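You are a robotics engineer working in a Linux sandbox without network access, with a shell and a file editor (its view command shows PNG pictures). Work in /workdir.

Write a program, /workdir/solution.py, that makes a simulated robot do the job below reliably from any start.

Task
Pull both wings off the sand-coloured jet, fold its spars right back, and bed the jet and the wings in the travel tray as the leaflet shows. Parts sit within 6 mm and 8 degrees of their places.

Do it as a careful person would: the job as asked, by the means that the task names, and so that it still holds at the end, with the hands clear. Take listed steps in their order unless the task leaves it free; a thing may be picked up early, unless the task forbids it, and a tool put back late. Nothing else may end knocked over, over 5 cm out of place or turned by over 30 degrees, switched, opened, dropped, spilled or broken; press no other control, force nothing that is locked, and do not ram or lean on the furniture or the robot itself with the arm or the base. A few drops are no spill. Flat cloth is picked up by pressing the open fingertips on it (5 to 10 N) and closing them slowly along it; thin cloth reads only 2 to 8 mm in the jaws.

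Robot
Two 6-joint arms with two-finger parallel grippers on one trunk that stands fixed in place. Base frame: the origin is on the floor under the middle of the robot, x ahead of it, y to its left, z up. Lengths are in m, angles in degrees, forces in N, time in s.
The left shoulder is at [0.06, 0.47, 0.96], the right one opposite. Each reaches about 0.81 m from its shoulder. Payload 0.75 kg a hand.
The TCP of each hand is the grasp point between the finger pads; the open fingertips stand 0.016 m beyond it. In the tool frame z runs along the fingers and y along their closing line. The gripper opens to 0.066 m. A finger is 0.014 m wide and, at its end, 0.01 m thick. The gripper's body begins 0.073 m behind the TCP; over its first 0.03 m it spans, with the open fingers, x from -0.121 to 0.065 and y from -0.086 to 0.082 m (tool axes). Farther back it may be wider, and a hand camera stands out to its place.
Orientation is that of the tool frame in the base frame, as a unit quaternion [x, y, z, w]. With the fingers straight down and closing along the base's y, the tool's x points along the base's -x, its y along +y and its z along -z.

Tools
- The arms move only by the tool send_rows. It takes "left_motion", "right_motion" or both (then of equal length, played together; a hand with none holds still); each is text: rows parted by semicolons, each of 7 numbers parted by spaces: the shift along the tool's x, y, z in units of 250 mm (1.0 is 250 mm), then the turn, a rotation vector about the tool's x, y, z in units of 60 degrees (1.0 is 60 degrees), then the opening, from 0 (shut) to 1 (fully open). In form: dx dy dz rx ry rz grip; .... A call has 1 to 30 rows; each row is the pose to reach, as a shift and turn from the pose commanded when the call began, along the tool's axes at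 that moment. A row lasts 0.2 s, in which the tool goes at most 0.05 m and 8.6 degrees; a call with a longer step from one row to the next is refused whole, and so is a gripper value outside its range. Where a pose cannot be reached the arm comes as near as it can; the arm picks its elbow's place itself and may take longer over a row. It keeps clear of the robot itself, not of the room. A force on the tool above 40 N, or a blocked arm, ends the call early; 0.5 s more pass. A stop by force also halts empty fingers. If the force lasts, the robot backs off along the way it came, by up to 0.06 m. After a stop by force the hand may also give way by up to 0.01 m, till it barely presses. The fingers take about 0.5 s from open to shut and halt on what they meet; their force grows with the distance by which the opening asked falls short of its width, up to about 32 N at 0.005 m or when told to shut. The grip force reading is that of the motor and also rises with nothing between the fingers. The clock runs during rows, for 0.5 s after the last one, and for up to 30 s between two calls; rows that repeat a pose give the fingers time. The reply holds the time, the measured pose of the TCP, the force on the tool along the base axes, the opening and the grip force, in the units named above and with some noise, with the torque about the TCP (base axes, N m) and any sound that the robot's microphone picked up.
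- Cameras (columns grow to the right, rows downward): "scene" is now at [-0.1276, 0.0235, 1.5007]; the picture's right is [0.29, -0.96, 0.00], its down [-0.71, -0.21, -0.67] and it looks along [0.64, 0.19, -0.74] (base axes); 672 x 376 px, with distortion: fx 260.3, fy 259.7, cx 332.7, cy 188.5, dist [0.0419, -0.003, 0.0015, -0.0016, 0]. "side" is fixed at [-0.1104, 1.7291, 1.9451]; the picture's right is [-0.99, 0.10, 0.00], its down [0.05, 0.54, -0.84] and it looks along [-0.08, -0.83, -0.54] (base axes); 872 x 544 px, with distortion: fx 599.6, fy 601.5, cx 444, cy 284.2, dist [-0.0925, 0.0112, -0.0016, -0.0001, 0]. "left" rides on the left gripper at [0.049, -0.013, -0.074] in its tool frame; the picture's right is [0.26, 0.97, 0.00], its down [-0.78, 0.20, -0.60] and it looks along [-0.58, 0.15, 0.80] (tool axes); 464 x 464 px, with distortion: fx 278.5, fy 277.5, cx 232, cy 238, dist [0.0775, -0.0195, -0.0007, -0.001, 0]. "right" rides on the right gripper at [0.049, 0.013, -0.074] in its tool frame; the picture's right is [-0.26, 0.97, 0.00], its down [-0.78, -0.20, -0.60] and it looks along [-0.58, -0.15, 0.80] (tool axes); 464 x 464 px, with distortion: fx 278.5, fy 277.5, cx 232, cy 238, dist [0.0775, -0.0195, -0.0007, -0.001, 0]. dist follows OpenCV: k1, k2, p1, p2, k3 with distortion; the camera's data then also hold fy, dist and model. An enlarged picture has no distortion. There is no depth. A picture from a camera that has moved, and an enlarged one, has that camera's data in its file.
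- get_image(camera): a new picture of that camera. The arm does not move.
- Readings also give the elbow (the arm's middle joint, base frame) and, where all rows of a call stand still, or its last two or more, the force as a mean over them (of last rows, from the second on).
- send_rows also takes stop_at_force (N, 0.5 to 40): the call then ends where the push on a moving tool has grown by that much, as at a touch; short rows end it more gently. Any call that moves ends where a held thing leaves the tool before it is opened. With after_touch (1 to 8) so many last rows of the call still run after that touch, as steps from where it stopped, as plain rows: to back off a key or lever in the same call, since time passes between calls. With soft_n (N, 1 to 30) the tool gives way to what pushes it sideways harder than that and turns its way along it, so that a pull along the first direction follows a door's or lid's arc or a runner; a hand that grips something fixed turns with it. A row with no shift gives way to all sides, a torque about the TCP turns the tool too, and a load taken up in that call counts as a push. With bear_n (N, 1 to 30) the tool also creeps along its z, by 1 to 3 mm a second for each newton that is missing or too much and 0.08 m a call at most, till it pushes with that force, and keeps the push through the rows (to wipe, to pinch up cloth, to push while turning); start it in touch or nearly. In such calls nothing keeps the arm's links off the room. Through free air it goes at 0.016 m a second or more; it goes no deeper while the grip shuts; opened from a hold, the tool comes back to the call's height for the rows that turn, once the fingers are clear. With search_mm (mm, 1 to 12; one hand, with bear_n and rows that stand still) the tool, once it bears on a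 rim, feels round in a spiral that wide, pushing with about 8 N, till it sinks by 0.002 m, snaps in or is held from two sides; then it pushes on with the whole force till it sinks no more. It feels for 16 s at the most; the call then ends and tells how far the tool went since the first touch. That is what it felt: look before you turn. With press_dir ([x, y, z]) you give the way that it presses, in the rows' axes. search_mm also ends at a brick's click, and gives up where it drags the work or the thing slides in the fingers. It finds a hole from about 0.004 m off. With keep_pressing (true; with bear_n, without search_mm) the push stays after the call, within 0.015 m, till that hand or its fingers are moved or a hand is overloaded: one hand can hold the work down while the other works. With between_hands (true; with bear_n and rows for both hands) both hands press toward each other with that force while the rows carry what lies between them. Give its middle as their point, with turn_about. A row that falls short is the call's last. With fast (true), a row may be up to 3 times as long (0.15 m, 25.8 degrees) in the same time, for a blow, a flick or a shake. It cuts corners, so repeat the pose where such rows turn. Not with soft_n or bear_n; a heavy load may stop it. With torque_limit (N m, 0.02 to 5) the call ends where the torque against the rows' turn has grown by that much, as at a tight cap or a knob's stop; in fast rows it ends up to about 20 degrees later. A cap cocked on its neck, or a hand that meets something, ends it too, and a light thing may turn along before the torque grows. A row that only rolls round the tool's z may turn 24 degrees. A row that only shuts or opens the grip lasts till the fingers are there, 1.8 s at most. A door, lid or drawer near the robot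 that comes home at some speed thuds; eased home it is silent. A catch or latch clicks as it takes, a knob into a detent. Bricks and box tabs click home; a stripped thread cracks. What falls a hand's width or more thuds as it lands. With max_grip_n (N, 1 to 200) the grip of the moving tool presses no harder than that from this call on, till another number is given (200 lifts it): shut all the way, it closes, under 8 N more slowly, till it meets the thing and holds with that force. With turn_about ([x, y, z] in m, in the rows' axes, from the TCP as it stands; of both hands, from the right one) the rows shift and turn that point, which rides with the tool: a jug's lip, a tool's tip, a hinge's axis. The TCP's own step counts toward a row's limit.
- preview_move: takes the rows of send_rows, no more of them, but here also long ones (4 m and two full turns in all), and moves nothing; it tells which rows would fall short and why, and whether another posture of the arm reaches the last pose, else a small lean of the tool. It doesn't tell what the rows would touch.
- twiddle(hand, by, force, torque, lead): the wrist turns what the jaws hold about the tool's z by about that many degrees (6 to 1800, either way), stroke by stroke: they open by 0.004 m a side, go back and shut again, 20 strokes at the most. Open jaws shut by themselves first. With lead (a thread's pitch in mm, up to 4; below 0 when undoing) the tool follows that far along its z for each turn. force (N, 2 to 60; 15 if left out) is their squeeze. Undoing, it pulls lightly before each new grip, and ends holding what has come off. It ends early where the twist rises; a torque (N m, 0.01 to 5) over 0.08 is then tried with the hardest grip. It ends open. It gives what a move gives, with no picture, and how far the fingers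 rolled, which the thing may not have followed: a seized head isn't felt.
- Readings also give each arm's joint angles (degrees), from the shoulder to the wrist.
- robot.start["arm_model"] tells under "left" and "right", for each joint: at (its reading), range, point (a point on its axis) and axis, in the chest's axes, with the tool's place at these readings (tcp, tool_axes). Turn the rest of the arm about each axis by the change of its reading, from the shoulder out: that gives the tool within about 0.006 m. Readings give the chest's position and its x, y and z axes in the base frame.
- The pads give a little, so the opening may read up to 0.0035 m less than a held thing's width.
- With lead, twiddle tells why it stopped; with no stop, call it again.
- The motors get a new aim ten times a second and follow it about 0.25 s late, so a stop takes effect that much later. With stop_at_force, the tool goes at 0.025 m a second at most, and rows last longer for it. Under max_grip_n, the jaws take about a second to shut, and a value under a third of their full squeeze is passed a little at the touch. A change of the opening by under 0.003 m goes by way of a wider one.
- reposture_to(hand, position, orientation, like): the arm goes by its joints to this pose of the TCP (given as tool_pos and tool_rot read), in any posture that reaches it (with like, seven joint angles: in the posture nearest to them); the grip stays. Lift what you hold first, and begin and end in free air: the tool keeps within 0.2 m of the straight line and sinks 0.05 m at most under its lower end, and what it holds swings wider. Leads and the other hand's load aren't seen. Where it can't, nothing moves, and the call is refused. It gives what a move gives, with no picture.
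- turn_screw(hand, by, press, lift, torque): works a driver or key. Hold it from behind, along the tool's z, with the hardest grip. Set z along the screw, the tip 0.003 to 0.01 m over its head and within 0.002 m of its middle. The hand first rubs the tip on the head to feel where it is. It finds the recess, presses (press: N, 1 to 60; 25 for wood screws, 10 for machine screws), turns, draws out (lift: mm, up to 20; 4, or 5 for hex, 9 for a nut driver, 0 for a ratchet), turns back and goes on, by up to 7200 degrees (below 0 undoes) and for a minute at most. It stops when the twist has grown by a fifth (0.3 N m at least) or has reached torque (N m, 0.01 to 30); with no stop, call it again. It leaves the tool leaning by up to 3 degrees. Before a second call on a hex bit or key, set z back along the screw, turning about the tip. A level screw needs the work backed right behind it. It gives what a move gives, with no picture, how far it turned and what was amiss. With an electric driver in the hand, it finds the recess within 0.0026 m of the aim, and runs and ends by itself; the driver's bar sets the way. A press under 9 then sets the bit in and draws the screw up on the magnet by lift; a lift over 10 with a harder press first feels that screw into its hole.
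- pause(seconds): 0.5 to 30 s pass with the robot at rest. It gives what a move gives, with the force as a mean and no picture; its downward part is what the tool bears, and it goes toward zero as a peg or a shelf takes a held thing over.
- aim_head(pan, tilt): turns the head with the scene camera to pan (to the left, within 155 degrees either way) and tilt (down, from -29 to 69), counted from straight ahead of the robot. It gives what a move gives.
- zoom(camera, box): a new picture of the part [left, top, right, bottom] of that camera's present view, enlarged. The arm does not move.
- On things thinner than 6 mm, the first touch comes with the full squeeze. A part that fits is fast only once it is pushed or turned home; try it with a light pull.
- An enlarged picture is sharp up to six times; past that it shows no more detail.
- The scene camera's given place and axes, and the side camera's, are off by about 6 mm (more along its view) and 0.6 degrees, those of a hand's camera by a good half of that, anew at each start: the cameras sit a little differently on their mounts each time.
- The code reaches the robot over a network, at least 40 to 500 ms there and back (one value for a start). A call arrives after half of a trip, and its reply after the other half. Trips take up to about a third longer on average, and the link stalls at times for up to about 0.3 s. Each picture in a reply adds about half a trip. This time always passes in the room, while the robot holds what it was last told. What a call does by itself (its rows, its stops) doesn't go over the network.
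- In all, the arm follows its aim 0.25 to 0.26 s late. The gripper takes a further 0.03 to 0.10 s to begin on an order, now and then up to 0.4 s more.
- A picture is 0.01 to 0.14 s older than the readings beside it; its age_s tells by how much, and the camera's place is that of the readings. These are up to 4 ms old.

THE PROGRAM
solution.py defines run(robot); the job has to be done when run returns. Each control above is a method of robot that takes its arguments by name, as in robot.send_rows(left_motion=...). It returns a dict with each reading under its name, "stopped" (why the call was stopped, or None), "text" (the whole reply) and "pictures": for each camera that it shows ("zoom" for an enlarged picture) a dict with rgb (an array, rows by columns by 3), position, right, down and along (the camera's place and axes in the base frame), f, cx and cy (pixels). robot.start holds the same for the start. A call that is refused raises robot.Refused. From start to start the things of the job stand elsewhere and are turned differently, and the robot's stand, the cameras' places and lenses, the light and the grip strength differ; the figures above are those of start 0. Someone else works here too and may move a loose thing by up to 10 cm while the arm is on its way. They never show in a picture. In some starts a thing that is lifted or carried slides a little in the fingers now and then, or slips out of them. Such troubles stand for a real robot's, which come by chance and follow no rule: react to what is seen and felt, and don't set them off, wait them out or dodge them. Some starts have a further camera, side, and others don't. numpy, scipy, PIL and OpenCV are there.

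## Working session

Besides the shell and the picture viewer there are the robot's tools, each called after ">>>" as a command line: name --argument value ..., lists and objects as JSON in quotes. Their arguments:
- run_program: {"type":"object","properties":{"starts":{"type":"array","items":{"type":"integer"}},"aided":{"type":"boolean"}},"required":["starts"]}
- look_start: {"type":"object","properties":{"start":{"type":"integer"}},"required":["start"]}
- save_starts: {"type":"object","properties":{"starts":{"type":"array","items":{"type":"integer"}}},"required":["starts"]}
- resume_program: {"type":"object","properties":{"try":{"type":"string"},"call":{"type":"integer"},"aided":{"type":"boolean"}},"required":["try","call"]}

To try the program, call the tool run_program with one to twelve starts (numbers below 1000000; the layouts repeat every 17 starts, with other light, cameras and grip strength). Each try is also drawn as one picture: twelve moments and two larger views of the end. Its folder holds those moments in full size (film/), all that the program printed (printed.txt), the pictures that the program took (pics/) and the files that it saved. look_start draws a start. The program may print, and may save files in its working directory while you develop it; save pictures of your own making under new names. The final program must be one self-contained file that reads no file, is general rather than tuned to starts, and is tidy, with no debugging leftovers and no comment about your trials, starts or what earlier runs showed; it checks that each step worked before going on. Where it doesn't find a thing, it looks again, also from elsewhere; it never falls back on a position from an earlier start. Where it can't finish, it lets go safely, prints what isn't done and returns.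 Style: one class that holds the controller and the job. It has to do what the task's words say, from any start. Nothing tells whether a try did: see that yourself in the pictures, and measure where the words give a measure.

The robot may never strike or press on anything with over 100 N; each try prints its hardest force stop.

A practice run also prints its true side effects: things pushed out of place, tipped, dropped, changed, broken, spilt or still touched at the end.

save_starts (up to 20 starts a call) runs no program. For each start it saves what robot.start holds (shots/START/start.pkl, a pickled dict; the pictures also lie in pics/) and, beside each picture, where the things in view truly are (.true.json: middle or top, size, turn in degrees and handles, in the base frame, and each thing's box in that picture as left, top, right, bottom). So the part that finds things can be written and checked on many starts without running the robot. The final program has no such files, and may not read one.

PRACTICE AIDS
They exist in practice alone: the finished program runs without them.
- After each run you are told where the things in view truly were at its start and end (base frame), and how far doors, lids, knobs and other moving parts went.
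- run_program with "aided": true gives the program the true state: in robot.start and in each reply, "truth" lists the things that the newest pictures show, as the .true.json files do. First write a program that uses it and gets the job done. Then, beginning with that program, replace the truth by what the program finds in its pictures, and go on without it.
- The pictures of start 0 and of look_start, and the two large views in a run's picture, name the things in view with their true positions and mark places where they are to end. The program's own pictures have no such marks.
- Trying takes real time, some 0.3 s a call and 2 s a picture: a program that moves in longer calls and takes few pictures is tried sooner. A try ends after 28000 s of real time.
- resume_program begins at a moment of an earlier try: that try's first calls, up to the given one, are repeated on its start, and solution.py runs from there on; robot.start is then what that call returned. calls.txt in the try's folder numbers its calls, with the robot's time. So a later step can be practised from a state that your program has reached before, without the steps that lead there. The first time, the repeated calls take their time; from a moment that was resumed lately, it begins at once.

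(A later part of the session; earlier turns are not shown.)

```bash
cd /workdir; cat src/00_head.py src/10_models.py src/30_grips.py
```

```text
"""Pack the model jet: wings off, spars back, jet and wings into the travel tray.

Lengths are in millimetres and poses are 4 x 4 matrices. The working frame is the board's: its
origin lies in the middle of the cutting mat, x points away from the robot, y to its left, z up.
Every picture is registered to the mat's grid and the tray, which also calibrates the arm that
took it. The parts are found and followed by matching their outlines in these pictures.
"""
from collections import Counter
from contextlib import suppress
from functools import lru_cache, partial
from itertools import product
from types import SimpleNamespace as Record

import cv2
import numpy as np
from scipy.ndimage import gaussian_filter1d
from scipy.spatial import ConvexHull, cKDTree
from scipy.spatial.transform import Rotation

UP = np.array([0.0, 0.0, 1.0])
MOST_STEPS = 22
JOLTS = np.vstack([np.eye(6), -np.eye(6)]) * (10, 10, 10, 10, 10, 8)


# ---------------------------------------------------------------- poses

def shift(x=0.0, y=0.0, z=0.0):
    pose = np.eye(4)
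    pose[:3, 3] = x, y, z
    return pose


def turn(axis, degrees):
    pose = np.eye(4)
    i, j = {"x": (1, 2), "y": (2, 0), "z": (0, 1)}[axis]
    pose[i, i] = pose[j, j] = np.cos(np.radians(degrees))
    pose[j, i] = np.sin(np.radians(degrees))
    pose[i, j] = -pose[j, i]
    return pose


def frame(axes, origin):
    pose = np.eye(4)
    pose[:3, :3], pose[:3, 3] = axes, origin
    return pose


def inverse(pose):
    return frame(pose[:3, :3].T, -pose[:3, 3] @ pose[:3, :3])


def place(pose, points):
    return np.asarray(points, float) @ pose[:3, :3].T + pose[:3, 3]


def unit(vectors):
    return vectors / (np.linalg.norm(vectors, axis=-1, keepdims=True) + 1e-12)


def nudge(pose, step):
    """Shift a pose by step[:3] and turn it about its own origin by step[3:] (degrees)."""
    spin = Rotation.from_rotvec(step[3:], degrees=True).as_matrix()
    return frame(spin @ pose[:3, :3], pose[:3, 3] + step[:3])


def gap(start, goal):
    """The step that nudges start onto goal."""
    spin = Rotation.from_matrix(goal[:3, :3] @ start[:3, :3].T).as_rotvec(degrees=True)
    return np.r_[goal[:3, 3] - start[:3, 3], spin]


def apart(start, goal):
    """Distance and angle between two poses."""
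    return np.linalg.norm(gap(start, goal).reshape(2, 3), axis=1)


def heading(pose):
    return np.degrees(np.arctan2(pose[1, 0], pose[0, 0]))


def levelled(pose):
    return shift(*pose[:3, 3]) @ turn("z", heading(pose))


def lean(pose):
    """How far a pose's z axis is from the vertical."""
    return np.degrees(np.arccos(min(1.0, abs(pose[2, 2]))))


# ---------------------------------------------------------------- the arms

UPPER_ARM, FOREARM, WRIST, ELBOW_SET = 305.94, 300.0, 200.0, 11.31
JOINT_LOW = np.array([-120, -90, 26, -110, 8, -168])
JOINT_HIGH = np.array([120, 66, 165, 110, 122, 168])
FULL_OPENING, FINGERTIP = 66.0, 16.0
DOWN = turn("y", 180)
STAND_FRONT, STAND_TOP = 174.0, 844.0

# By how much friction holds each joint back from its command, turning back and turning onward.
JOINT_LAG = np.array([[-0.15, -1.8, -0.75, -0.12, -0.1, -0.15], [0.13, -0.25, -0.1, 0.15, 0.2, 0.15]])
JOINT_CLOSE = np.array([0.04, 0.05, 0.07, 0.15, 0.12, 0.2])

# Spread of an arm's unknown errors: its foot's pose, joint zeros, tool shift and joint slack.
ARM_SPREAD = np.r_[8, 8, 8, 0.3, 0.3, 0.7, 0.7, 1, 1.2, 3, 3, 3, 3, 2, 2,
                   0.12, 0.2, 0.2, 0.4, 0.4, 0.4]


def forward(joints):
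    """The tool's pose, seen from the shoulder."""
    waist, shoulder, elbow, roll, pitch, twist = joints
    return (turn("z", waist) @ turn("y", shoulder + ELBOW_SET) @ shift(z=UPPER_ARM)
            @ turn("y", elbow - ELBOW_SET) @ shift(z=FOREARM)
            @ turn("z", roll) @ turn("y", pitch) @ turn("z", twist) @ shift(z=WRIST))


def backward(poses):
    """The joints for tool poses seen from the shoulder; out of reach, the arm is stretched."""
    x, y, z = np.moveaxis(poses[..., :3, 3] - WRIST * poses[..., :3, 2], -1, 0)
    bend = np.arccos(np.clip((x * x + y * y + z * z - UPPER_ARM ** 2 - FOREARM ** 2)
                             / (2 * UPPER_ARM * FOREARM), -1, 1))
    rise = np.arctan2(np.hypot(x, y), z) - np.arctan2(FOREARM * np.sin(bend),
                                                      UPPER_ARM + FOREARM * np.cos(bend))
    waist = np.arctan2(y, x)
    along = np.stack([np.cos(waist) * np.sin(rise + bend), np.sin(waist) * np.sin(rise + bend),
                      np.cos(rise + bend)], -1)
    across = np.stack([-np.sin(waist), np.cos(waist), 0 * waist], -1)
    rest = np.stack([np.cross(across, along), across, along], -2) @ poses[..., :3, :3]
    joints = [waist, rise, bend, np.arctan2(rest[..., 1, 2], rest[..., 0, 2]),
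              np.arccos(np.clip(rest[..., 2, 2], -1, 1)), np.arctan2(rest[..., 2, 1], -rest[..., 2, 0])]
    return np.degrees(np.stack(joints, -1)) + [0, -ELBOW_SET, ELBOW_SET, 0, 0, 0]


def parking(side):
    return shift(260, side * 470, 1040) @ DOWN


def tool_at(tips, along, closing):
    """The tool's pose from its fingertips' place, the fingers' direction and their closing line."""
    along = unit(along)
    closing = unit(closing - along * (closing @ along))
    return frame(np.c_[np.cross(closing, along), closing, along], tips - FINGERTIP * along)


def slanted(bearing, angle):
    """The direction that leans by an angle from the vertical toward a bearing."""
    return (turn("z", bearing) @ turn("y", angle))[:3, 2]


# ---------------------------------------------------------------- shapes

def edges(chain, channel, spacing=5.0, closed=False, inside=None, facing=None):
    """Samples along a chain of edges. The channel is brighter on the chain's left, seen from
    above, or on the side of the point inside; with facing, the chain shows from that side only."""
    chain = np.array(list(chain) + list(chain[:1]) * closed, float)
    points, tangents = [], []
    for start, end in zip(chain[:-1], chain[1:]):
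        count = max(1, round(np.linalg.norm(end - start) / spacing))
        points.append(start + np.outer((np.arange(count) + 0.5) / count, end - start))
        tangents.append(np.tile(unit(end - start), (count, 1)))
    points, tangents = np.vstack(points), np.vstack(tangents)
    inward = np.cross(UP, tangents) if inside is None else unit(np.array(inside) - points)
    return Record(channel=channel, points=points, tangents=tangents, inward=inward,
                  facing=np.zeros_like(points) + (0 if facing is None else facing))


def merged(groups):
    """Join edge samples into one group for each channel."""
    return [Record(channel=channel, **{key: np.vstack([vars(group)[key] for group in groups
                                                       if group.channel == channel])
                                       for key in ("points", "tangents", "inward", "facing")})
            for channel in sorted({group.channel for group in groups})]


def moved(pose, groups):
    axes = pose[:3, :3].T
    return [Record(channel=group.channel, points=place(pose, group.points),
                   tangents=group.tangents @ axes, inward=group.inward @ axes,
                   facing=group.facing @ axes) for group in groups]


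def solid(corners):
    """A convex solid: its corners, its face planes and points spread over its skin."""
    corners = np.array(corners, float)
    hull = ConvexHull(corners)
    skin = []
    for triangle in corners[hull.simplices]:
        count = int(np.linalg.norm(triangle - np.roll(triangle, 1, 0), axis=1).max() / 4) + 1
        a, b = np.triu_indices(count + 1)
        skin.append(np.c_[a, b - a, count - b] @ triangle / count)
    skin = np.vstack(skin)
    skin = skin[np.unique(np.round(skin / 3.5), axis=0, return_index=True)[1]]
    return Record(corners=corners, planes=np.unique(hull.equations.round(4), axis=0),
                  skin=np.vstack([skin, corners]))


def prism(outline, bottom, top):
    return solid([(x, y, z) for x, y in outline for z in (bottom, top)])


def block(xs, ys, zs):
    return solid(list(product(xs, ys, zs)))


def rectangle(xs, ys, z):
    return [(xs[0], ys[0], z), (xs[1], ys[0], z), (xs[1], ys[1], z), (xs[0], ys[1], z)]


def depth(solids, points):
    """How far points lie outside the nearest of some solids (below zero: inside)."""
    return np.min([(points @ each.planes[:, :3].T + each.planes[:, 3]).max(-1)
                   for each in solids], axis=0)


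def hidden(solids, points, eye, margin):
    """Which points the solids, grown by the margin, hide from the eye."""
    result = np.zeros(len(points), bool)
    rays = eye - points
    start = 7.0 / np.linalg.norm(rays, axis=1)
    for each in solids:
        height = points @ each.planes[:, :3].T + each.planes[:, 3] - margin
        slope = rays @ each.planes[:, :3].T + 1e-9
        crossing = -height / slope
        enter = np.where(slope < 0, crossing, -np.inf).max(1)
        leave = np.where(slope > 0, crossing, np.inf).min(1)
        result |= np.maximum(enter, start) < np.minimum(leave, 1)
    return result


MIRROR = np.diag([-1.0, 1, 1, 1])


def carried(pose, solids):
    """Solids moved or mirrored by a pose."""
    return [Record(corners=place(pose, each.corners), skin=place(pose, each.skin),
                   planes=each.planes @ inverse(pose)) for each in solids]


def both_sides(solids):
    return solids + carried(MIRROR, solids)


def skin_of(pose, solids):
    return place(pose, np.vstack([each.skin for each in solids]))


def clearance(pose, solids, points):
    """How far some solids at a pose stay from the points, up to 30 mm."""
    local = place(inverse(pose), points)
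    least = 30.0
    for each in solids:
        near = ((local > each.corners.min(0) - least) & (local < each.corners.max(0) + least)).all(1)
        if near.any():
            least = min(least, depth([each], local[near]).min())
    return least

# The cutting mat; the top and the near edge of the table under it; the wall on the right.
MAT, MAT_COLOUR = np.array([168.0, 428.0]), np.array([79.0, 89.0, 104.0])
TABLE, TABLE_EDGE, WALL = -10.0, -205.0, -635.0
MAT_EDGES = [edges(rectangle((-168, 168), (-428, 428), 0)[::-1], "warm", 8, closed=True)]
GRID = merged([edges([(x, -410, 0), (x, 410, 0)], "line", 12) for x in [*range(-150, 151, 20), 162]]
              + [edges([(-150, y, 0), (150, y, 0)], "line", 12)
                 for y in [*range(-410, 411, 20), -422, 422]])

# The tray, about its middle on the mat. The jet's nose and the wings' tips point along its y.
TRAY, TRAY_ON_MAT = np.array([123.0, 205.0]), shift(-20, -215)
TRAY_FLOOR, TRAY_RIM, BED_HEIGHT = 7.0, 27.0, 18.0
BED_OUTLINE = [(98, 66.8), (103.3, 197.6), (77.6, 183.1), (37, 80), (77.8, 64.9)]
TRAY_WALLS = ([block((-123, 123), (end * 201, end * 205), (0, TRAY_RIM)) for end in (-1, 1)]
              + both_sides([block((119, 123), (-205, 205), (0, TRAY_RIM))]))
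TRAY_SOLIDS = TRAY_WALLS + both_sides(
    [block((32, 108), (88, 96.5), (0, BED_HEIGHT)), block((60, 110), (159, 167.5), (0, BED_HEIGHT))]
    + [block((x - 3, x + 3), (y - 3, y + 3), (0, 25)) for x, y in
       ((35.5, 92.3), (104.8, 92.3), (63.2, 163.2), (106.9, 163.2), (60.7, 67))])
TRAY_SPACE = [block((-123, 123), (-205, 205), (0, TRAY_RIM))]
TRAY_PLAN = [(rectangle((-127, 127), (-209, 209), 0), 1), (rectangle((-112, 112), (-194, 194), 0), -0.15)]
JET_BED = shift(z=TRAY_FLOOR)
WING_BEDS = {side: shift(side * 70.4, 131.2, BED_HEIGHT + 2.5) @ turn("z", side * 90)
             for side in (-1, 1)}

# The room behind the tray, where the leaflet stands.
LEAFLET_SPACE = [solid([(x, y, z) for y in (-420, 90) for x, z in
                        ((205, -10), (270, 275), (420, 275), (420, -10))])]


def tray_edges():
    def on_floor(outline):
        return [(x, y, 6.5) for x, y in outline]
    half = [edges(on_floor(BED_OUTLINE), "light", 4, closed=True),
            edges(on_floor([(118.7, 200), (118.7, -200)]), "warm", 6, facing=(-1, 0, 0)),
            edges(on_floor([(0, 200), (118, 200)]), "warm", 6, facing=(0, -1, 0)),
            edges(on_floor([(118, -201), (0, -201)]), "warm", 6, facing=(0, 1, 0)),
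            edges([(119, 202.8, 25.7), (0, 202.8, 25.7)], "warm", 6, facing=(0, -1, 0)),
            edges(rectangle((39.5, 61.5), (-74, -39.4), 13.5), "light", 5, closed=True),
            edges([(0, 74, 13.5), (12.7, 74, 13.5), (12.7, 100.5, 13.5), (0, 100.5, 13.5)], "light", 5)]
    return merged(half + moved(MIRROR, half))


TRAY_EDGES = tray_edges()

# The jet, about the middle of its footprint: x to starboard, y forward.
DECK = [(23.8, -80.7, 51.5), (46.1, -67.8, 51.8), (52.6, -59.3, 52.4), (68.5, -19.1, 49.5),
        (35.7, 58.8, 47.8), (15.9, 58.8, 48.6)]
TAILPLANE = [(x, y, 37.3) for x, y in ((47.7, -166.5), (55.1, -180.8), (102.1, -189), (111, -181.6),
                                       (108.7, -173), (49, -106.1))]
JET_PATCHES = [[(10.7, 45.5, 58.6), (0, 45.4, 61)], [(39.3, -113.3, 46.1), (27.4, -84.8, 47.5)],
               [(9.1, -182.3, 40.1), (17.1, -155.5, 43)],
               [(18.8, 1, 53), (28.6, 1, 53), (28.6, -9.7, 53), (18.8, -9.7, 53), (18.8, 1, 53)],
               [(21.3, 45.7, 50.7), (28.1, 45.7, 50.7), (28.1, 26, 52.1), (21.3, 26, 52.1),
                (21.3, 45.7, 50.7)]]
JET_SEAMS = [[(42.3, -20, 53), (42.3, -62, 52.7)], [(23.2, -38, 53.3), (23.2, -76, 52.5)],
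             [(24, -37, 52.8), (57, -37.8, 52.2)], [(24, -55.9, 52.8), (50, -55.8, 52.2)],
             [(0, -95.1, 49.8), (26, -95.1, 49)]]
JET_SOLIDS = (
    [solid([(side * x, y, z) for side in (-1, 1) for x, y, top in DECK[1:5] for z in (42, top + 1)]),
     solid([(side * x, y, z) for side in (-1, 1) for x, y, z in
            ((46, -165, 20), (46, -165, 40), (46, -60, 47), (14, -60, 54), (40, -60, 20),
             (35, 50, 22), (35, 50, 45), (9, -186, 40), (9, -186, 36))]),
     solid([(side * x, y, z) for side in (-1, 1) for x, y, z in
            ((6, -55, 53), (15, 47, 52), (8, 47, 64), (6, 85, 69), (6, 118, 65), (15, 125, 45),
             (15, 47, 35), (10, 47, 28), (10, 125, 28), (8, 160, 44), (8, 160, 30), (1, 190, 33))]),
     block((-5, 5), (80, 94), (0, 30))]
    + both_sides([solid([(x, y, z + rise) for x, y, z in TAILPLANE for rise in (-1.5, 1.5)]),
                  solid([(x + side, y, z) for side in (-2, 2) for x, y, z in
                         ((28.4, -108, 50), (28, -170, 44), (35, -190, 100), (35, -168, 100))]),
                  block((46, 55), (-68, -48), (0, 40))]))


def jet_edges():
    half = ([edges(chain, "warm", 4) for chain in (DECK, TAILPLANE, *JET_PATCHES)]
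            + [edges(seam, "seam", 5) for seam in JET_SEAMS])
    return merged(half + moved(MIRROR, half))


JET_EDGES = jet_edges()
JET_PLAN = [(rectangle((-75, 75), (-100, 190), 0), -0.4)] + [
    (place(mirror, outline), 1) for mirror in (np.eye(4), MIRROR)
    for outline in ([(0, -185, 0), (22, -160, 0), *DECK, (0, 45, 0)], TAILPLANE)]

# The starboard fin's root, and the starboard spar about its pivot; it folds clockwise.
FIN = shift(28.4, 0, 50) @ turn("y", 7.5)
WHEELS = [(0, 87, 0), (-50.5, -57, 0), (50.5, -57, 0)]
SPAR_PIVOT, SPAR_FOLD = (56.0, -43.0, 47.0), 48.0
SPAR = [(2, -10.9), (59.8, -20.1), (63.2, -4.1), (8, 11.1)]
SPAR_TOUCH, SPAR_FRONT = (50.0, -0.5, 0.0), np.array([0.265, 0.964, 0.0])
SPAR_SOLIDS = [prism(SPAR, -2, 2)]
SPAR_EDGES = [edges([(x, y, 1.3) for x, y in SPAR], "light", 3)]

# The starboard wing, about its middle, in the jet's axes. Its edges are sharp, its top is
# sand-coloured with dark seams, and its underside is plain grey.
WING = [(-66.6, -27.3), (67.8, -32.6), (58.8, -12.7), (51.1, -6.9), (-51.8, 33.3), (-67.0, -9.0)]
WING_SEAMS = [[(-50, 25.5), (49.6, -11)], [(-62, -12.1), (57, -22.7)], [(-55, -4.2), (-38, -5.3)],
              [(-31.8, -8), (-31.8, -26)], [(-15.4, -9), (-16, -17)], [(8, -14), (8.7, -28)],
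              [(49.8, -12), (52.3, -27)]]
WING_SOLIDS = [solid([(x, y, 0) for x, y in WING]
                     + [(0.9 * x, 0.6 * y - 3, z) for x, y in WING for z in (-2.5, 2.5)])]
WING_EDGES = merged(
    [edges([(x, y, 0) for x, y in WING], channel, 4, True, (0, -10, 0), (0, 0, face))
     for channel, face in (("warm", 1), ("light", -1))]
    + [edges([(x, y, 1.2) for x, y in seam], "seam", 4, facing=UP) for seam in WING_SEAMS])
WING_FACE = np.array([(x, y, 0) for x, y in product(range(-64, 65, 5), range(-32, 33, 5))
                      if cv2.pointPolygonTest(np.float32(WING), (x, y), True) > 2], float)
WING_SWEEP, WING_ON_MAT, WING_ON_SPAR = 11.7, 2.5, shift(64, -13)
SIDES = {-1: "port", 1: "starboard"}


def handed(side):
    """Makes a starboard part into that of the given side."""
    return MIRROR if side < 0 else np.eye(4)


def spar_frame(side, angle):
    return handed(side) @ shift(*SPAR_PIVOT) @ turn("z", -angle)


def new_tray(pose):
    return Record(name="tray", pose=pose, solids=TRAY_SOLIDS, edges=TRAY_EDGES)


def new_jet(pose, spars):
    solids = [each for side in SIDES for each in carried(spar_frame(side, spars[side]), SPAR_SOLIDS)]
    return Record(name="jet", pose=pose, spars=spars, solids=JET_SOLIDS + solids, edges=JET_EDGES)


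def new_wing(side, pose):
    return Record(name=SIDES[side] + " wing", side=side, pose=pose,
                  solids=carried(handed(side), WING_SOLIDS), edges=moved(handed(side), WING_EDGES))


# The hand, in the tool's frame.
FINGER = [solid([(x, y, z) for z, back, front, thickness in
                 ((FINGERTIP, -7, 7, 9), (-50, -32, 26, 30), (-73, -32, 26, 30))
                 for x in (back, front) for y in (0, thickness)])]
HAND_BODY = [block((-30, 22), (-86, 86), (-73, -99)), block((-45, 30), (-38, 38), (-99, -215)),
             block((-121, -45), (-24, 24), (-93, -138))]
HAND_CAMERA = [block((22, 65), (-30, -2), (-68, -100))]


@lru_cache(maxsize=None)
def hand_solids(side, opening):
    """The two fingers, then the rest of the left (side 1) or the right hand."""
    across = np.diag([1.0, -1, 1, 1])
    finger = carried(shift(y=opening / 2), FINGER)
    return (finger + carried(across, finger) + HAND_BODY
            + (HAND_CAMERA if side > 0 else carried(across, HAND_CAMERA)))


@lru_cache(maxsize=None)
def hand_points(side, opening):
    solids = hand_solids(side, opening)
    return np.vstack([each.corners for each in solids] + [skin_of(np.eye(4), solids)[::25]])


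def finger_edges(opening):
    """The fingers' outline as the hand's camera sees it, in the tool's frame."""
    groups = []
    for side in (-1, 1):
        def at(x, y, z):
            return x, side * (opening / 2 + y), z
        inside = at(0, 6, -5)
        groups += [edges([at(3.5, 0, 16), at(-3.5, 0, 16)], "dark", 1.5, inside=inside),
                   edges([at(-5.6, 0.2, 14), at(-18.5, 3.8, -22)], "dark", 3, inside=inside),
                   edges([at(5.3, 2.9, 13.7), at(10.6, 14.4, -12.5)], "dark", 3, inside=inside)]
    return merged(groups)



# ---------------------------------------------------------------- grips and resting places

STATIONS, OUTWARD = (-30, -20, -8, 5, 22), (-42, -30)
PITCHES, HARDEST = (*OUTWARD, -15, 0, 10, 18, 25, 33, 40, 47), 200.0


def wing_grips(side, face, room, stations, pitches=PITCHES):
    """Grips across a wing's chord, coming at its top (face 1) or its underside, with some room
    beyond its edges. The fingertips are at a station along its span, and the hand is pitched to its
    root. As the wing tapers, it is the fingers' corners on the root's side that must pass its edges."""
    span, chord = (handed(side) @ turn("z", -WING_SWEEP))[:3, :2].T
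    grips = []
    for station, pitch, way in product(stations, pitches, (-1, 1)):
        sine, cosine = np.sin(np.radians(pitch)), np.cos(np.radians(pitch))
        raised = 10 * max(0, -sine)
        bite = min(room, 4.5 + raised)
        tips = place(handed(side), (station, -8.5 - 0.21 * station, face * (5 * abs(sine) - bite)))
        width = 43.3 - 0.467 * station
        grips.append(Record(key=(side, station, pitch, way), width=width, force=20.0,
                            pose=tool_at(tips, sine * span - face * cosine * UP, way * chord),
                            opening=min(FULL_OPENING, width + 16),
                            cost=(pitch / 40) ** 2 + ((station + 8) / 35) ** 2
                            + 12 * (bite - raised < 1.5)))
    return grips


def changed(grip, **changes):
    return Record(**{**vars(grip), **changes})


def pulling_grips(side):
    """Hard grips on a wing at the jet, with the hand leaning away from the jet."""
    return [changed(grip, force=HARDEST) for grip in wing_grips(side, 1, 12, STATIONS, OUTWARD)]


def spar_grips(side, angle):
    """Grips across a bare spar, with the hand leaning away from the jet."""
    seat = spar_frame(side, angle) @ WING_ON_SPAR @ shift(y=9) @ handed(side)
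    return [changed(grip, pose=seat @ grip.pose, width=18.3, opening=40.0, force=HARDEST)
            for grip in wing_grips(side, 1, 12, [-19], OUTWARD)]


def fin_grips():
    """Grips low on the jet's fins. They bear its weight best with the hand pitched to the tail."""
    grips = []
    for side, way, (pitch, y, z, cost) in product(SIDES, (-1, 1), (
            (-20, -158, -2, 2.5), (0, -148, -4, 1.5), (20, -142, -3, 0.8), (35, -137, -2, 0),
            (45, -136, -1, 0.1))):
        fin = handed(side) @ FIN
        along = fin[:3, :3] @ -slanted(-90, pitch)
        grips.append(Record(key=(0, side, pitch, way), width=2.2, force=HARDEST, opening=26.0,
                            pose=tool_at(place(fin, (0, y, z)), along, way * side * fin[:3, 0]),
                            cost=cost + (way < 0)))
    return grips


def spots_on_mat(feet, height):
    """Level poses all over the mat at which some feet stand on it."""
    poses = np.array([shift(x, y, height) @ turn("z", angle) for x, y, angle in
                      product(range(-160, 141, 20), range(0, 401, 20), range(0, 360, 15))])
    return poses[(np.abs(spread_over(poses, feet)[..., :2]) < MAT - 8).all((1, 2))]


def spread_over(poses, points):
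    """The points of a thing at each of many poses."""
    return np.asarray(points, float) @ poses[:, :3, :3].transpose(0, 2, 1) + poses[:, None, :3, 3]


def fingertips(pose, opening):
    return place(pose, rectangle((-5, 5), (-opening / 2 - 7, opening / 2 + 7), FINGERTIP))


def corners_of(thing):
    return np.vstack([each.corners for each in thing.solids])


def cheapest_chain(cost, final):
    """The cheapest chain of (option, spot) pairs, picking and putting by turns, from spot 0 to a
    spot with a final cost. The cost of each option at each spot is given; each leg adds its own."""
    values = [final]
    for _ in range(3):
        onward = (cost + values[-1]).min(1, keepdims=True)
        values.append(np.minimum(final, (cost + onward).min(0) + 2.5))
    chain, spot = [], 0
    while np.isfinite(values[-1][spot]) and values.pop()[spot] < final[spot]:
        option = int((cost[:, spot] + (cost + values[-1]).min(1)).argmin())
        chain.append((option, spot))
        spot = int((cost[option] + values[-1]).argmin())
        chain.append((option, spot))
    return chain
```

```bash
cd /workdir; cat src/40_robot.py src/50_look.py
```

```text
class Trouble(Exception):
    """A step did not work out."""


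class NoWay(Trouble):
    """A step cannot be done as things stand."""


class JetPacker:
    """Controls both arms and does the job."""

    def __init__(self, robot):
        self.robot = robot
        self.reply = robot.start
        self.base = np.eye(4)
        self.head = np.eye(4)
        self.gains = {}
        self.wide = None
        self.tray = None
        self.jet = None
        self.wings = {}
        self.spars = {side: 0.0 for side in SIDES}
        self.failures, self.folds, self.tries = Counter(), Counter(), Counter()
        self.left, self.right = self.arms = self.new_arm("left", 1), self.new_arm("right", -1)

    # ------------------------------------------------------------ where the arms are

    def new_arm(self, name, side):
        arm = Record(name=name, side=side, shoulder=shift(60, side * 470, 960), errors=np.zeros(21),
                     doubt=np.diag(ARM_SPREAD ** 2.0), looked_from=None, load=None,
                     grip=None, hold=None, goal=None, opening=FULL_OPENING, parked=False,
                     trim=np.zeros((2, 6)))
        arm.aim = self.reading(arm)
        arm.mount = inverse(arm.aim) @ read_view(self.reply["pictures"][name]).pose
        arm.camera = arm.mount
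        return arm

    def reading(self, arm):
        return frame(Rotation.from_quat(self.reply[arm.name + "_tool_rot"]).as_matrix(),
                     1000 * np.array(self.reply[arm.name + "_tool_pos"]))

    def width(self, arm):
        return 1000 * self.reply[arm.name + "_width"]

    def force(self, arm):
        return np.array(self.reply[arm.name + "_ft_force"])

    def joints(self, arm):
        """The joint readings, refined by the tool's position, which is read more finely."""
        joints = np.delete(self.reply[arm.name + "_joint angles"], 2)
        joints[[0, 3, 5]] *= -arm.side
        spots = np.array([(arm.shoulder @ forward(joints + change))[:3, 3] for change in np.eye(7, 6, -1)])
        return joints + np.linalg.pinv((spots[1:] - spots[0]).T) @ (self.reading(arm)[:3, 3] - spots[0])

    def true_pose(self, arm, joints, errors=None):
        errors = arm.errors if errors is None else errors
        return (nudge(self.base @ arm.shoulder, errors[:6])
                @ forward(joints + errors[6:12] + errors[15:]) @ shift(*errors[12:15]))

    def tool(self, arm):
        return self.true_pose(arm, self.joints(arm))

    def joints_for(self, arm, pose):
        """The joint readings at which the tool truly has this pose."""
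        foot = nudge(self.base @ arm.shoulder, arm.errors[:6])
        return (backward(inverse(foot) @ pose @ shift(*-arm.errors[12:15]))
                - arm.errors[6:12] - arm.errors[15:])

    def reaches(self, arm, pose):
        joints = self.joints_for(arm, pose)
        return bool((joints > JOINT_LOW).all() and (joints < JOINT_HIGH).all())

    def learn(self, arm, slopes, step, noise):
        """A Kalman update of the arm's errors."""
        gain = arm.doubt @ slopes.T @ np.linalg.inv(slopes @ arm.doubt @ slopes.T + noise)
        arm.errors = arm.errors + gain @ step
        arm.doubt = arm.doubt - gain @ slopes @ arm.doubt
        arm.doubt = (arm.doubt + arm.doubt.T) / 2

    # ------------------------------------------------------------ moving

    def play(self, arm, aims, **options):
        """Send the arm through commanded poses. Tells why, if it did not get to the end."""
        steps = []
        for last, aim in zip([arm.aim] + aims, aims):
            count = int(max(apart(last, aim) / (49, 8.4))) + 1
            steps += [nudge(last, gap(last, aim) * (k + 1) / count) for k in range(count)]
        for first in range(0, len(steps), 30):
            rows = []
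            for aim in steps[first:first + 30]:
                step = gap(np.eye(4), inverse(arm.aim) @ aim) / np.repeat([250, 60], 3)
                rows.append(" ".join(f"{value:.5f}" for value in (*step, arm.opening / FULL_OPENING)))
            self.reply = self.robot.send_rows(**{arm.name + "_motion": "; ".join(rows)}, **options)
            arm.aim = aim
            halt = self.reply["stopped"] or ("out of reach" in self.reply["text"] and "out of reach")
            if halt:
                arm.aim, arm.goal = self.reading(arm), self.tool(arm)
                if "left the tool" in halt:
                    arm.load = None
                return halt
        return None

    def move(self, arm, *poses, pace=25.0, **options):
        """Go along straight lines through poses; pace is the longest row. The command of a turning
        joint leads by its friction, and that of a resting joint only by its sag, or it would creep."""
        def command(joints, sense):
            lag = JOINT_LAG + arm.trim
            lag[:, 1] *= np.hypot(*(forward(joints) @ shift(z=-100))[:2, 3]) / 500
            return arm.shoulder @ forward(joints + lag.mean(0) + sense * (lag[1] - lag[0]) / 2)

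        aims, last, before, sense = [], arm.goal, self.joints(arm), np.zeros(6)
        for goal in poses:
            count = int(max(apart(last, goal) / (pace, min(6.0, 0.3 * pace + 1)))) + 1
            for part in np.arange(1, count + 1) / count:
                joints = self.joints_for(arm, nudge(last, part * gap(last, goal)))
                turning = np.abs(joints - before) > JOINT_CLOSE
                sense = np.where(turning, np.sign(joints - before), sense)
                before = np.where(turning, joints, before)
                aims.append(command(joints, sense))
            last = goal
        arm.goal = last
        halt = self.play(arm, aims + aims[-1:] * 3 + [command(joints, 0)], **options)
        if halt:
            raise Trouble(f"the {arm.name} arm halted: {halt}")
        return sense

    def settle(self, arm, pose, within=1.0, tries=6, pace=10.0):
        """Go to a pose and trim the command until the tool is there. Gives the distance left."""
        for _ in range(tries):
            sense = self.move(arm, pose, pace=pace)
            miss = self.joints_for(arm, pose) - self.joints(arm)
            arm.trim = np.clip(arm.trim + 0.7 * miss * [sense < 0, sense > 0], -1.5, 1.5)
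            distance, angle = apart(self.tool(arm), pose)
            if distance < within and angle < 0.6 * within + 0.2:
                break
        return distance

    def set_jaws(self, arm, opening, **options):
        arm.opening = float(np.clip(opening, 0, FULL_OPENING))
        if self.play(arm, [arm.aim] * 2, **options):
            self.play(arm, [arm.aim] * 2, **options)
        return self.width(arm)

    def route(self, arm, start, goal):
        """Tool poses between two poses, with the joints turning evenly and the tool not sagging."""
        first, last = self.joints_for(arm, start), self.joints_for(arm, goal)
        count = int(max(np.abs(last - first).max() / 5.5, apart(start, goal)[0] / 35)) + 1
        poses = []
        for part in np.arange(1, count + 1) / count:
            pose = self.true_pose(arm, first + part * (last - first))
            pose[2, 3] = max(pose[2, 3], start[2, 3] + part * (goal[2, 3] - start[2, 3]))
            poses.append(pose)
        return poses

    def travel(self, arm, goal, height=150.0, pace=45.0):
        """Go up to a safe height, across and down again."""
        ends = []
        for pose in (self.tool(arm), goal):
            raised = shift(z=max(0.0, height - pose[2, 3])) @ pose
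            ends.append(self.true_pose(arm, np.clip(self.joints_for(arm, raised), JOINT_LOW, JOINT_HIGH)))
        arm.trim, arm.goal, arm.parked = arm.trim / 2, self.tool(arm), False
        self.move(arm, ends[0], *self.route(arm, *ends), goal, pace=pace)
        if apart(self.tool(arm), goal)[0] > 14:
            raise Trouble(f"the {arm.name} arm did not get where it was sent")

    def park(self, arm):
        """Take the arm out of the other arm's and the scene camera's way."""
        if not arm.parked:
            for _ in range(2):
                with suppress(Trouble):
                    self.travel(arm, self.base @ parking(arm.side), height=200)
                    break
            self.reset(arm)

    def begin(self, arm):
        self.play(arm, [shift(z=max(0.0, 1040 - arm.aim[2, 3])) @ arm.aim])
        self.reset(arm)

    def reset(self, arm):
        """Go to the parking pose by an absolute move, after which the arm's command is known."""
        arm.aim, arm.parked, arm.grip = parking(arm.side), True, None
        self.reply = self.robot.reposture_to(
            hand=arm.name, position=list(arm.aim[:3, 3] / 1000),
            orientation=list(Rotation.from_matrix(arm.aim[:3, :3]).as_quat()))
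        if self.reply["stopped"]:
            arm.aim = self.reading(arm)

    # ------------------------------------------------------------ looking

    def shoot(self, camera, box=None):
        if box is None:
            return read_view(self.robot.get_image(camera=camera)["pictures"][camera])
        return read_view(self.robot.zoom(camera=camera, box=[float(v) for v in box])["pictures"]["zoom"])

    def balance(self, camera, view):
        gains = self.gains.get(camera)
        gains = colour_gains(view) if gains is None else gains
        self.gains[camera] = gains
        develop(view, np.ones(3) if gains is None else gains)

    def screens(self, *without):
        """The things on the board, as (pose, solids) pairs."""
        things = [thing for thing in (self.tray, self.jet, *self.wings.values())
                  if thing is not None and not any(thing is other for other in without)]
        return [(thing.pose, thing.solids) for thing in things]

    def grid_screens(self):
        return self.screens(self.tray) + [(self.tray.pose, TRAY_SPACE)]

    def register(self, view, spread, lost):
        """Fit a hand's view to the board; the fit's step corrects the tool's pose. Where the view
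        may be lost by a square of the grid, it is first fitted to what does not repeat."""
        pivot = shift(*view.tool[:3, 3])

        def sighted(lines, things):
            groups = visible(view, lines, np.eye(4), self.grid_screens(), within=2.3 * view.pose[2, 3])
            for thing in things:
                if thing is None or any(thing is arm.load for arm in self.arms):
                    continue
                groups += moved(thing.pose, visible(view, thing.edges, thing.pose, self.screens(), 0.5))
            return [(view, moved(inverse(pivot), groups))]

        start = pivot
        if lost:
            marks, reach = sighted(MAT_EDGES, (self.tray, self.jet)), np.linalg.cholesky(spread[:3, :3])
            fits = [align(shift(*reach @ step) @ pivot, marks, pivot, spread, (12, 8, 5, 3))
                    for step in product(range(-3, 4), range(-3, 4), (-1.3, 0, 1.3))
                    if np.linalg.norm(step) < 3.4]
            start = max(fits, key=lambda fit: fit.score).pose
        fit = align(start, sighted(GRID + MAT_EDGES, [self.tray]), pivot, spread, (5, 3, 2))
        fit.step = gap(pivot, pivot @ inverse(fit.pose) @ pivot)
        fit.good = fit.score > 0.4 and fit.support.sum() > 25
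        if lost:
            check = align(fit.pose, marks, fit.pose, 1e-6 * np.eye(6), [3])
            fit.good &= check.score > 0.5 and check.support.sum() > 40
        return fit

    def find_workplace(self):
        """Find the board with the scene camera, and register that camera to it."""
        for pan, tilt in ((0, 48), (0, 40), (15, 50), (-15, 50)):
            self.reply = self.robot.aim_head(pan=pan, tilt=tilt)
            self.wide = self.shoot("scene")
            develop(self.wide, np.ones(3))
            score, board = find_board(self.wide)
            if score < 0.25:
                continue
            self.base = self.head = inverse(board)
            self.tray = new_tray(TRAY_ON_MAT)
            for spans, groups, reaches in (([(-428, 428)], MAT_EDGES, (30, 20, 14, 9, 6, 4)),
                                           ([(-10, 428), (-428, -10)], GRID + MAT_EDGES, (5, 3, 2, 2))):
                views = [self.scene_view(rectangle((-168, 168), span, 0)) for span in spans]
                sightings = [(view, visible(view, groups, np.eye(4), self.grid_screens()))
                             for view in views]
                fit = align(np.eye(4), sightings, np.eye(4), np.diag([400.0] * 3 + [2, 2, 9]), reaches)
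                self.head = inverse(fit.pose) @ self.head
            if fit.score > 0.3:
                eye = self.wide.pose[:3, 3]
                level = turn("z", heading(self.head))
                self.base = shift(*place(self.head, eye) - place(level, eye)) @ level
                return fit
        raise Trouble("the board with the tray is not to be seen")

    def scene_view(self, points):
        """An enlarged picture from the scene camera that takes in these points."""
        pixels = project(self.wide, place(inverse(self.head), points))
        size = self.wide.size
        half = size / 2 * np.clip((np.ptp(pixels, axis=0) / size).max() * 1.05, 1 / 6, 1)
        middle = np.clip((pixels.min(0) + pixels.max(0)) / 2, half, size - half)
        view = self.shoot("scene", np.r_[middle - half, middle + half])
        view.pose = self.head @ view.pose
        self.balance("scene", view)
        for arm in (self.left, self.right):
            view.screens.append((self.tool(arm), hand_solids(arm.side, round(self.width(arm)))))
        return view

    def find_fingers(self, arm):
        """Measure where the hand's camera sits, from the outline of the open fingers."""
        view = self.shoot(arm.name)
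        develop(view, np.ones(3))
        view.pose = np.eye(4)
        outline = moved(inverse(arm.mount), finger_edges(self.width(arm)))
        spread = np.diag([3.0, 3, 3, 0.3, 0.3, 0.3]) ** 2
        fits = [align(shift(x, y), [(view, outline)], np.eye(4), spread, (2.5, 1.5, 0.8))
                for x, y in product((-6, -3, 0, 3, 6), repeat=2)]
        best = max(fits, key=lambda fit: fit.score)
        if best.score > 0.6:
            arm.camera = arm.mount @ inverse(best.pose)
        return best

    def hand_view(self, arm):
        """A picture from a hand's camera, registered to the board. It also calibrates the arm."""
        view = self.shoot(arm.name)
        joints = backward(inverse(arm.shoulder) @ view.pose @ inverse(arm.mount))
        if arm.looked_from is not None:
            stays = np.r_[np.ones(15), np.exp(-np.abs(joints - arm.looked_from).sum() / 60 - 0.05)
                          * np.ones(6)]
            arm.errors = arm.errors * stays
            arm.doubt = arm.doubt * np.outer(stays, stays) + np.diag((1 - stays ** 2) * ARM_SPREAD ** 2)
        arm.looked_from = joints

        def refresh():
            view.tool = self.true_pose(arm, joints)
            view.pose = view.tool @ arm.camera
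            if arm.load is not None:
                arm.load.pose = view.tool @ arm.hold
            view.screens = [(view.tool, hand_solids(arm.side, round(self.width(arm)))[:2])]
            slopes = np.array([gap(view.tool, self.true_pose(arm, joints, arm.errors + 0.01 * change))
                               for change in np.eye(21)]).T / 0.01
            return slopes, slopes @ arm.doubt @ slopes.T

        slopes, spread = refresh()
        self.balance(arm.name, view)
        before = arm.errors, arm.doubt
        if np.trace(spread[3:, 3:]) > 1.5 ** 2:
            spin = grid_turn(view)
            if spin is not None:
                self.learn(arm, slopes[3:], spin, 0.16 * np.eye(3))
                slopes, spread = refresh()
        view.fit = self.register(view, spread, lost=np.trace(spread[:3, :3]) > 6 ** 2)
        view.sure = view.fit.good
        if view.sure:
            noise = np.linalg.inv(view.fit.told + 1e-4 * np.eye(6))
            self.learn(arm, slopes, (spread + noise) @ np.linalg.solve(spread, view.fit.step), noise)
        else:
            arm.errors, arm.doubt = before
        refresh()
        return view

    def look_around(self, arm, point, bearings=(-55, 55, 0)):
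        """Views of a point by a hand's camera from several sides, with the wrist turned each time."""
        views = []
        for bearing in bearings:
            poses, costs = [], []
            for angle, spin in product((15, 30, 45, 55), range(0, 360, 30)):
                sight = -slanted(self.bearing(arm, point) + bearing * min(1, 30 / angle), angle)
                aimed = tool_at(point - 150 * sight, sight, slanted(spin, 90)) @ turn("y", 20)
                poses.append(shift(*point - 230 * sight - place(aimed, arm.camera[:3, 3])) @ aimed)
                twist = self.joints_for(arm, poses[-1])[5]
                costs.append(self.strain(arm, poses[-1]) + abs(angle - 30) / 20
                             + abs(twist - 1.4 * bearing) / 60 + max(0, 130 - poses[-1][2, 3]) / 10)
            if np.isfinite(min(costs)):
                arm.opening = FULL_OPENING
                self.travel(arm, poses[np.argmin(costs)], height=140)
                views.append(self.hand_view(arm))
        return [view for view in views if view.sure]

    def calibrate(self, arm, point):
        """Look at the board until the arm's errors are known. Gives the views."""
        self.find_fingers(arm)
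        for shifted in ((0, 0, 0), (-60, 0, 0), (-40, 80 * arm.side, 0)):
            views = self.look_around(arm, point + shifted)
            if len(views) > 1:
                return views
            arm.errors, arm.doubt = np.zeros(21), np.diag(ARM_SPREAD ** 2.0)
        raise Trouble(f"the {arm.name} hand's camera does not make out the board")
```

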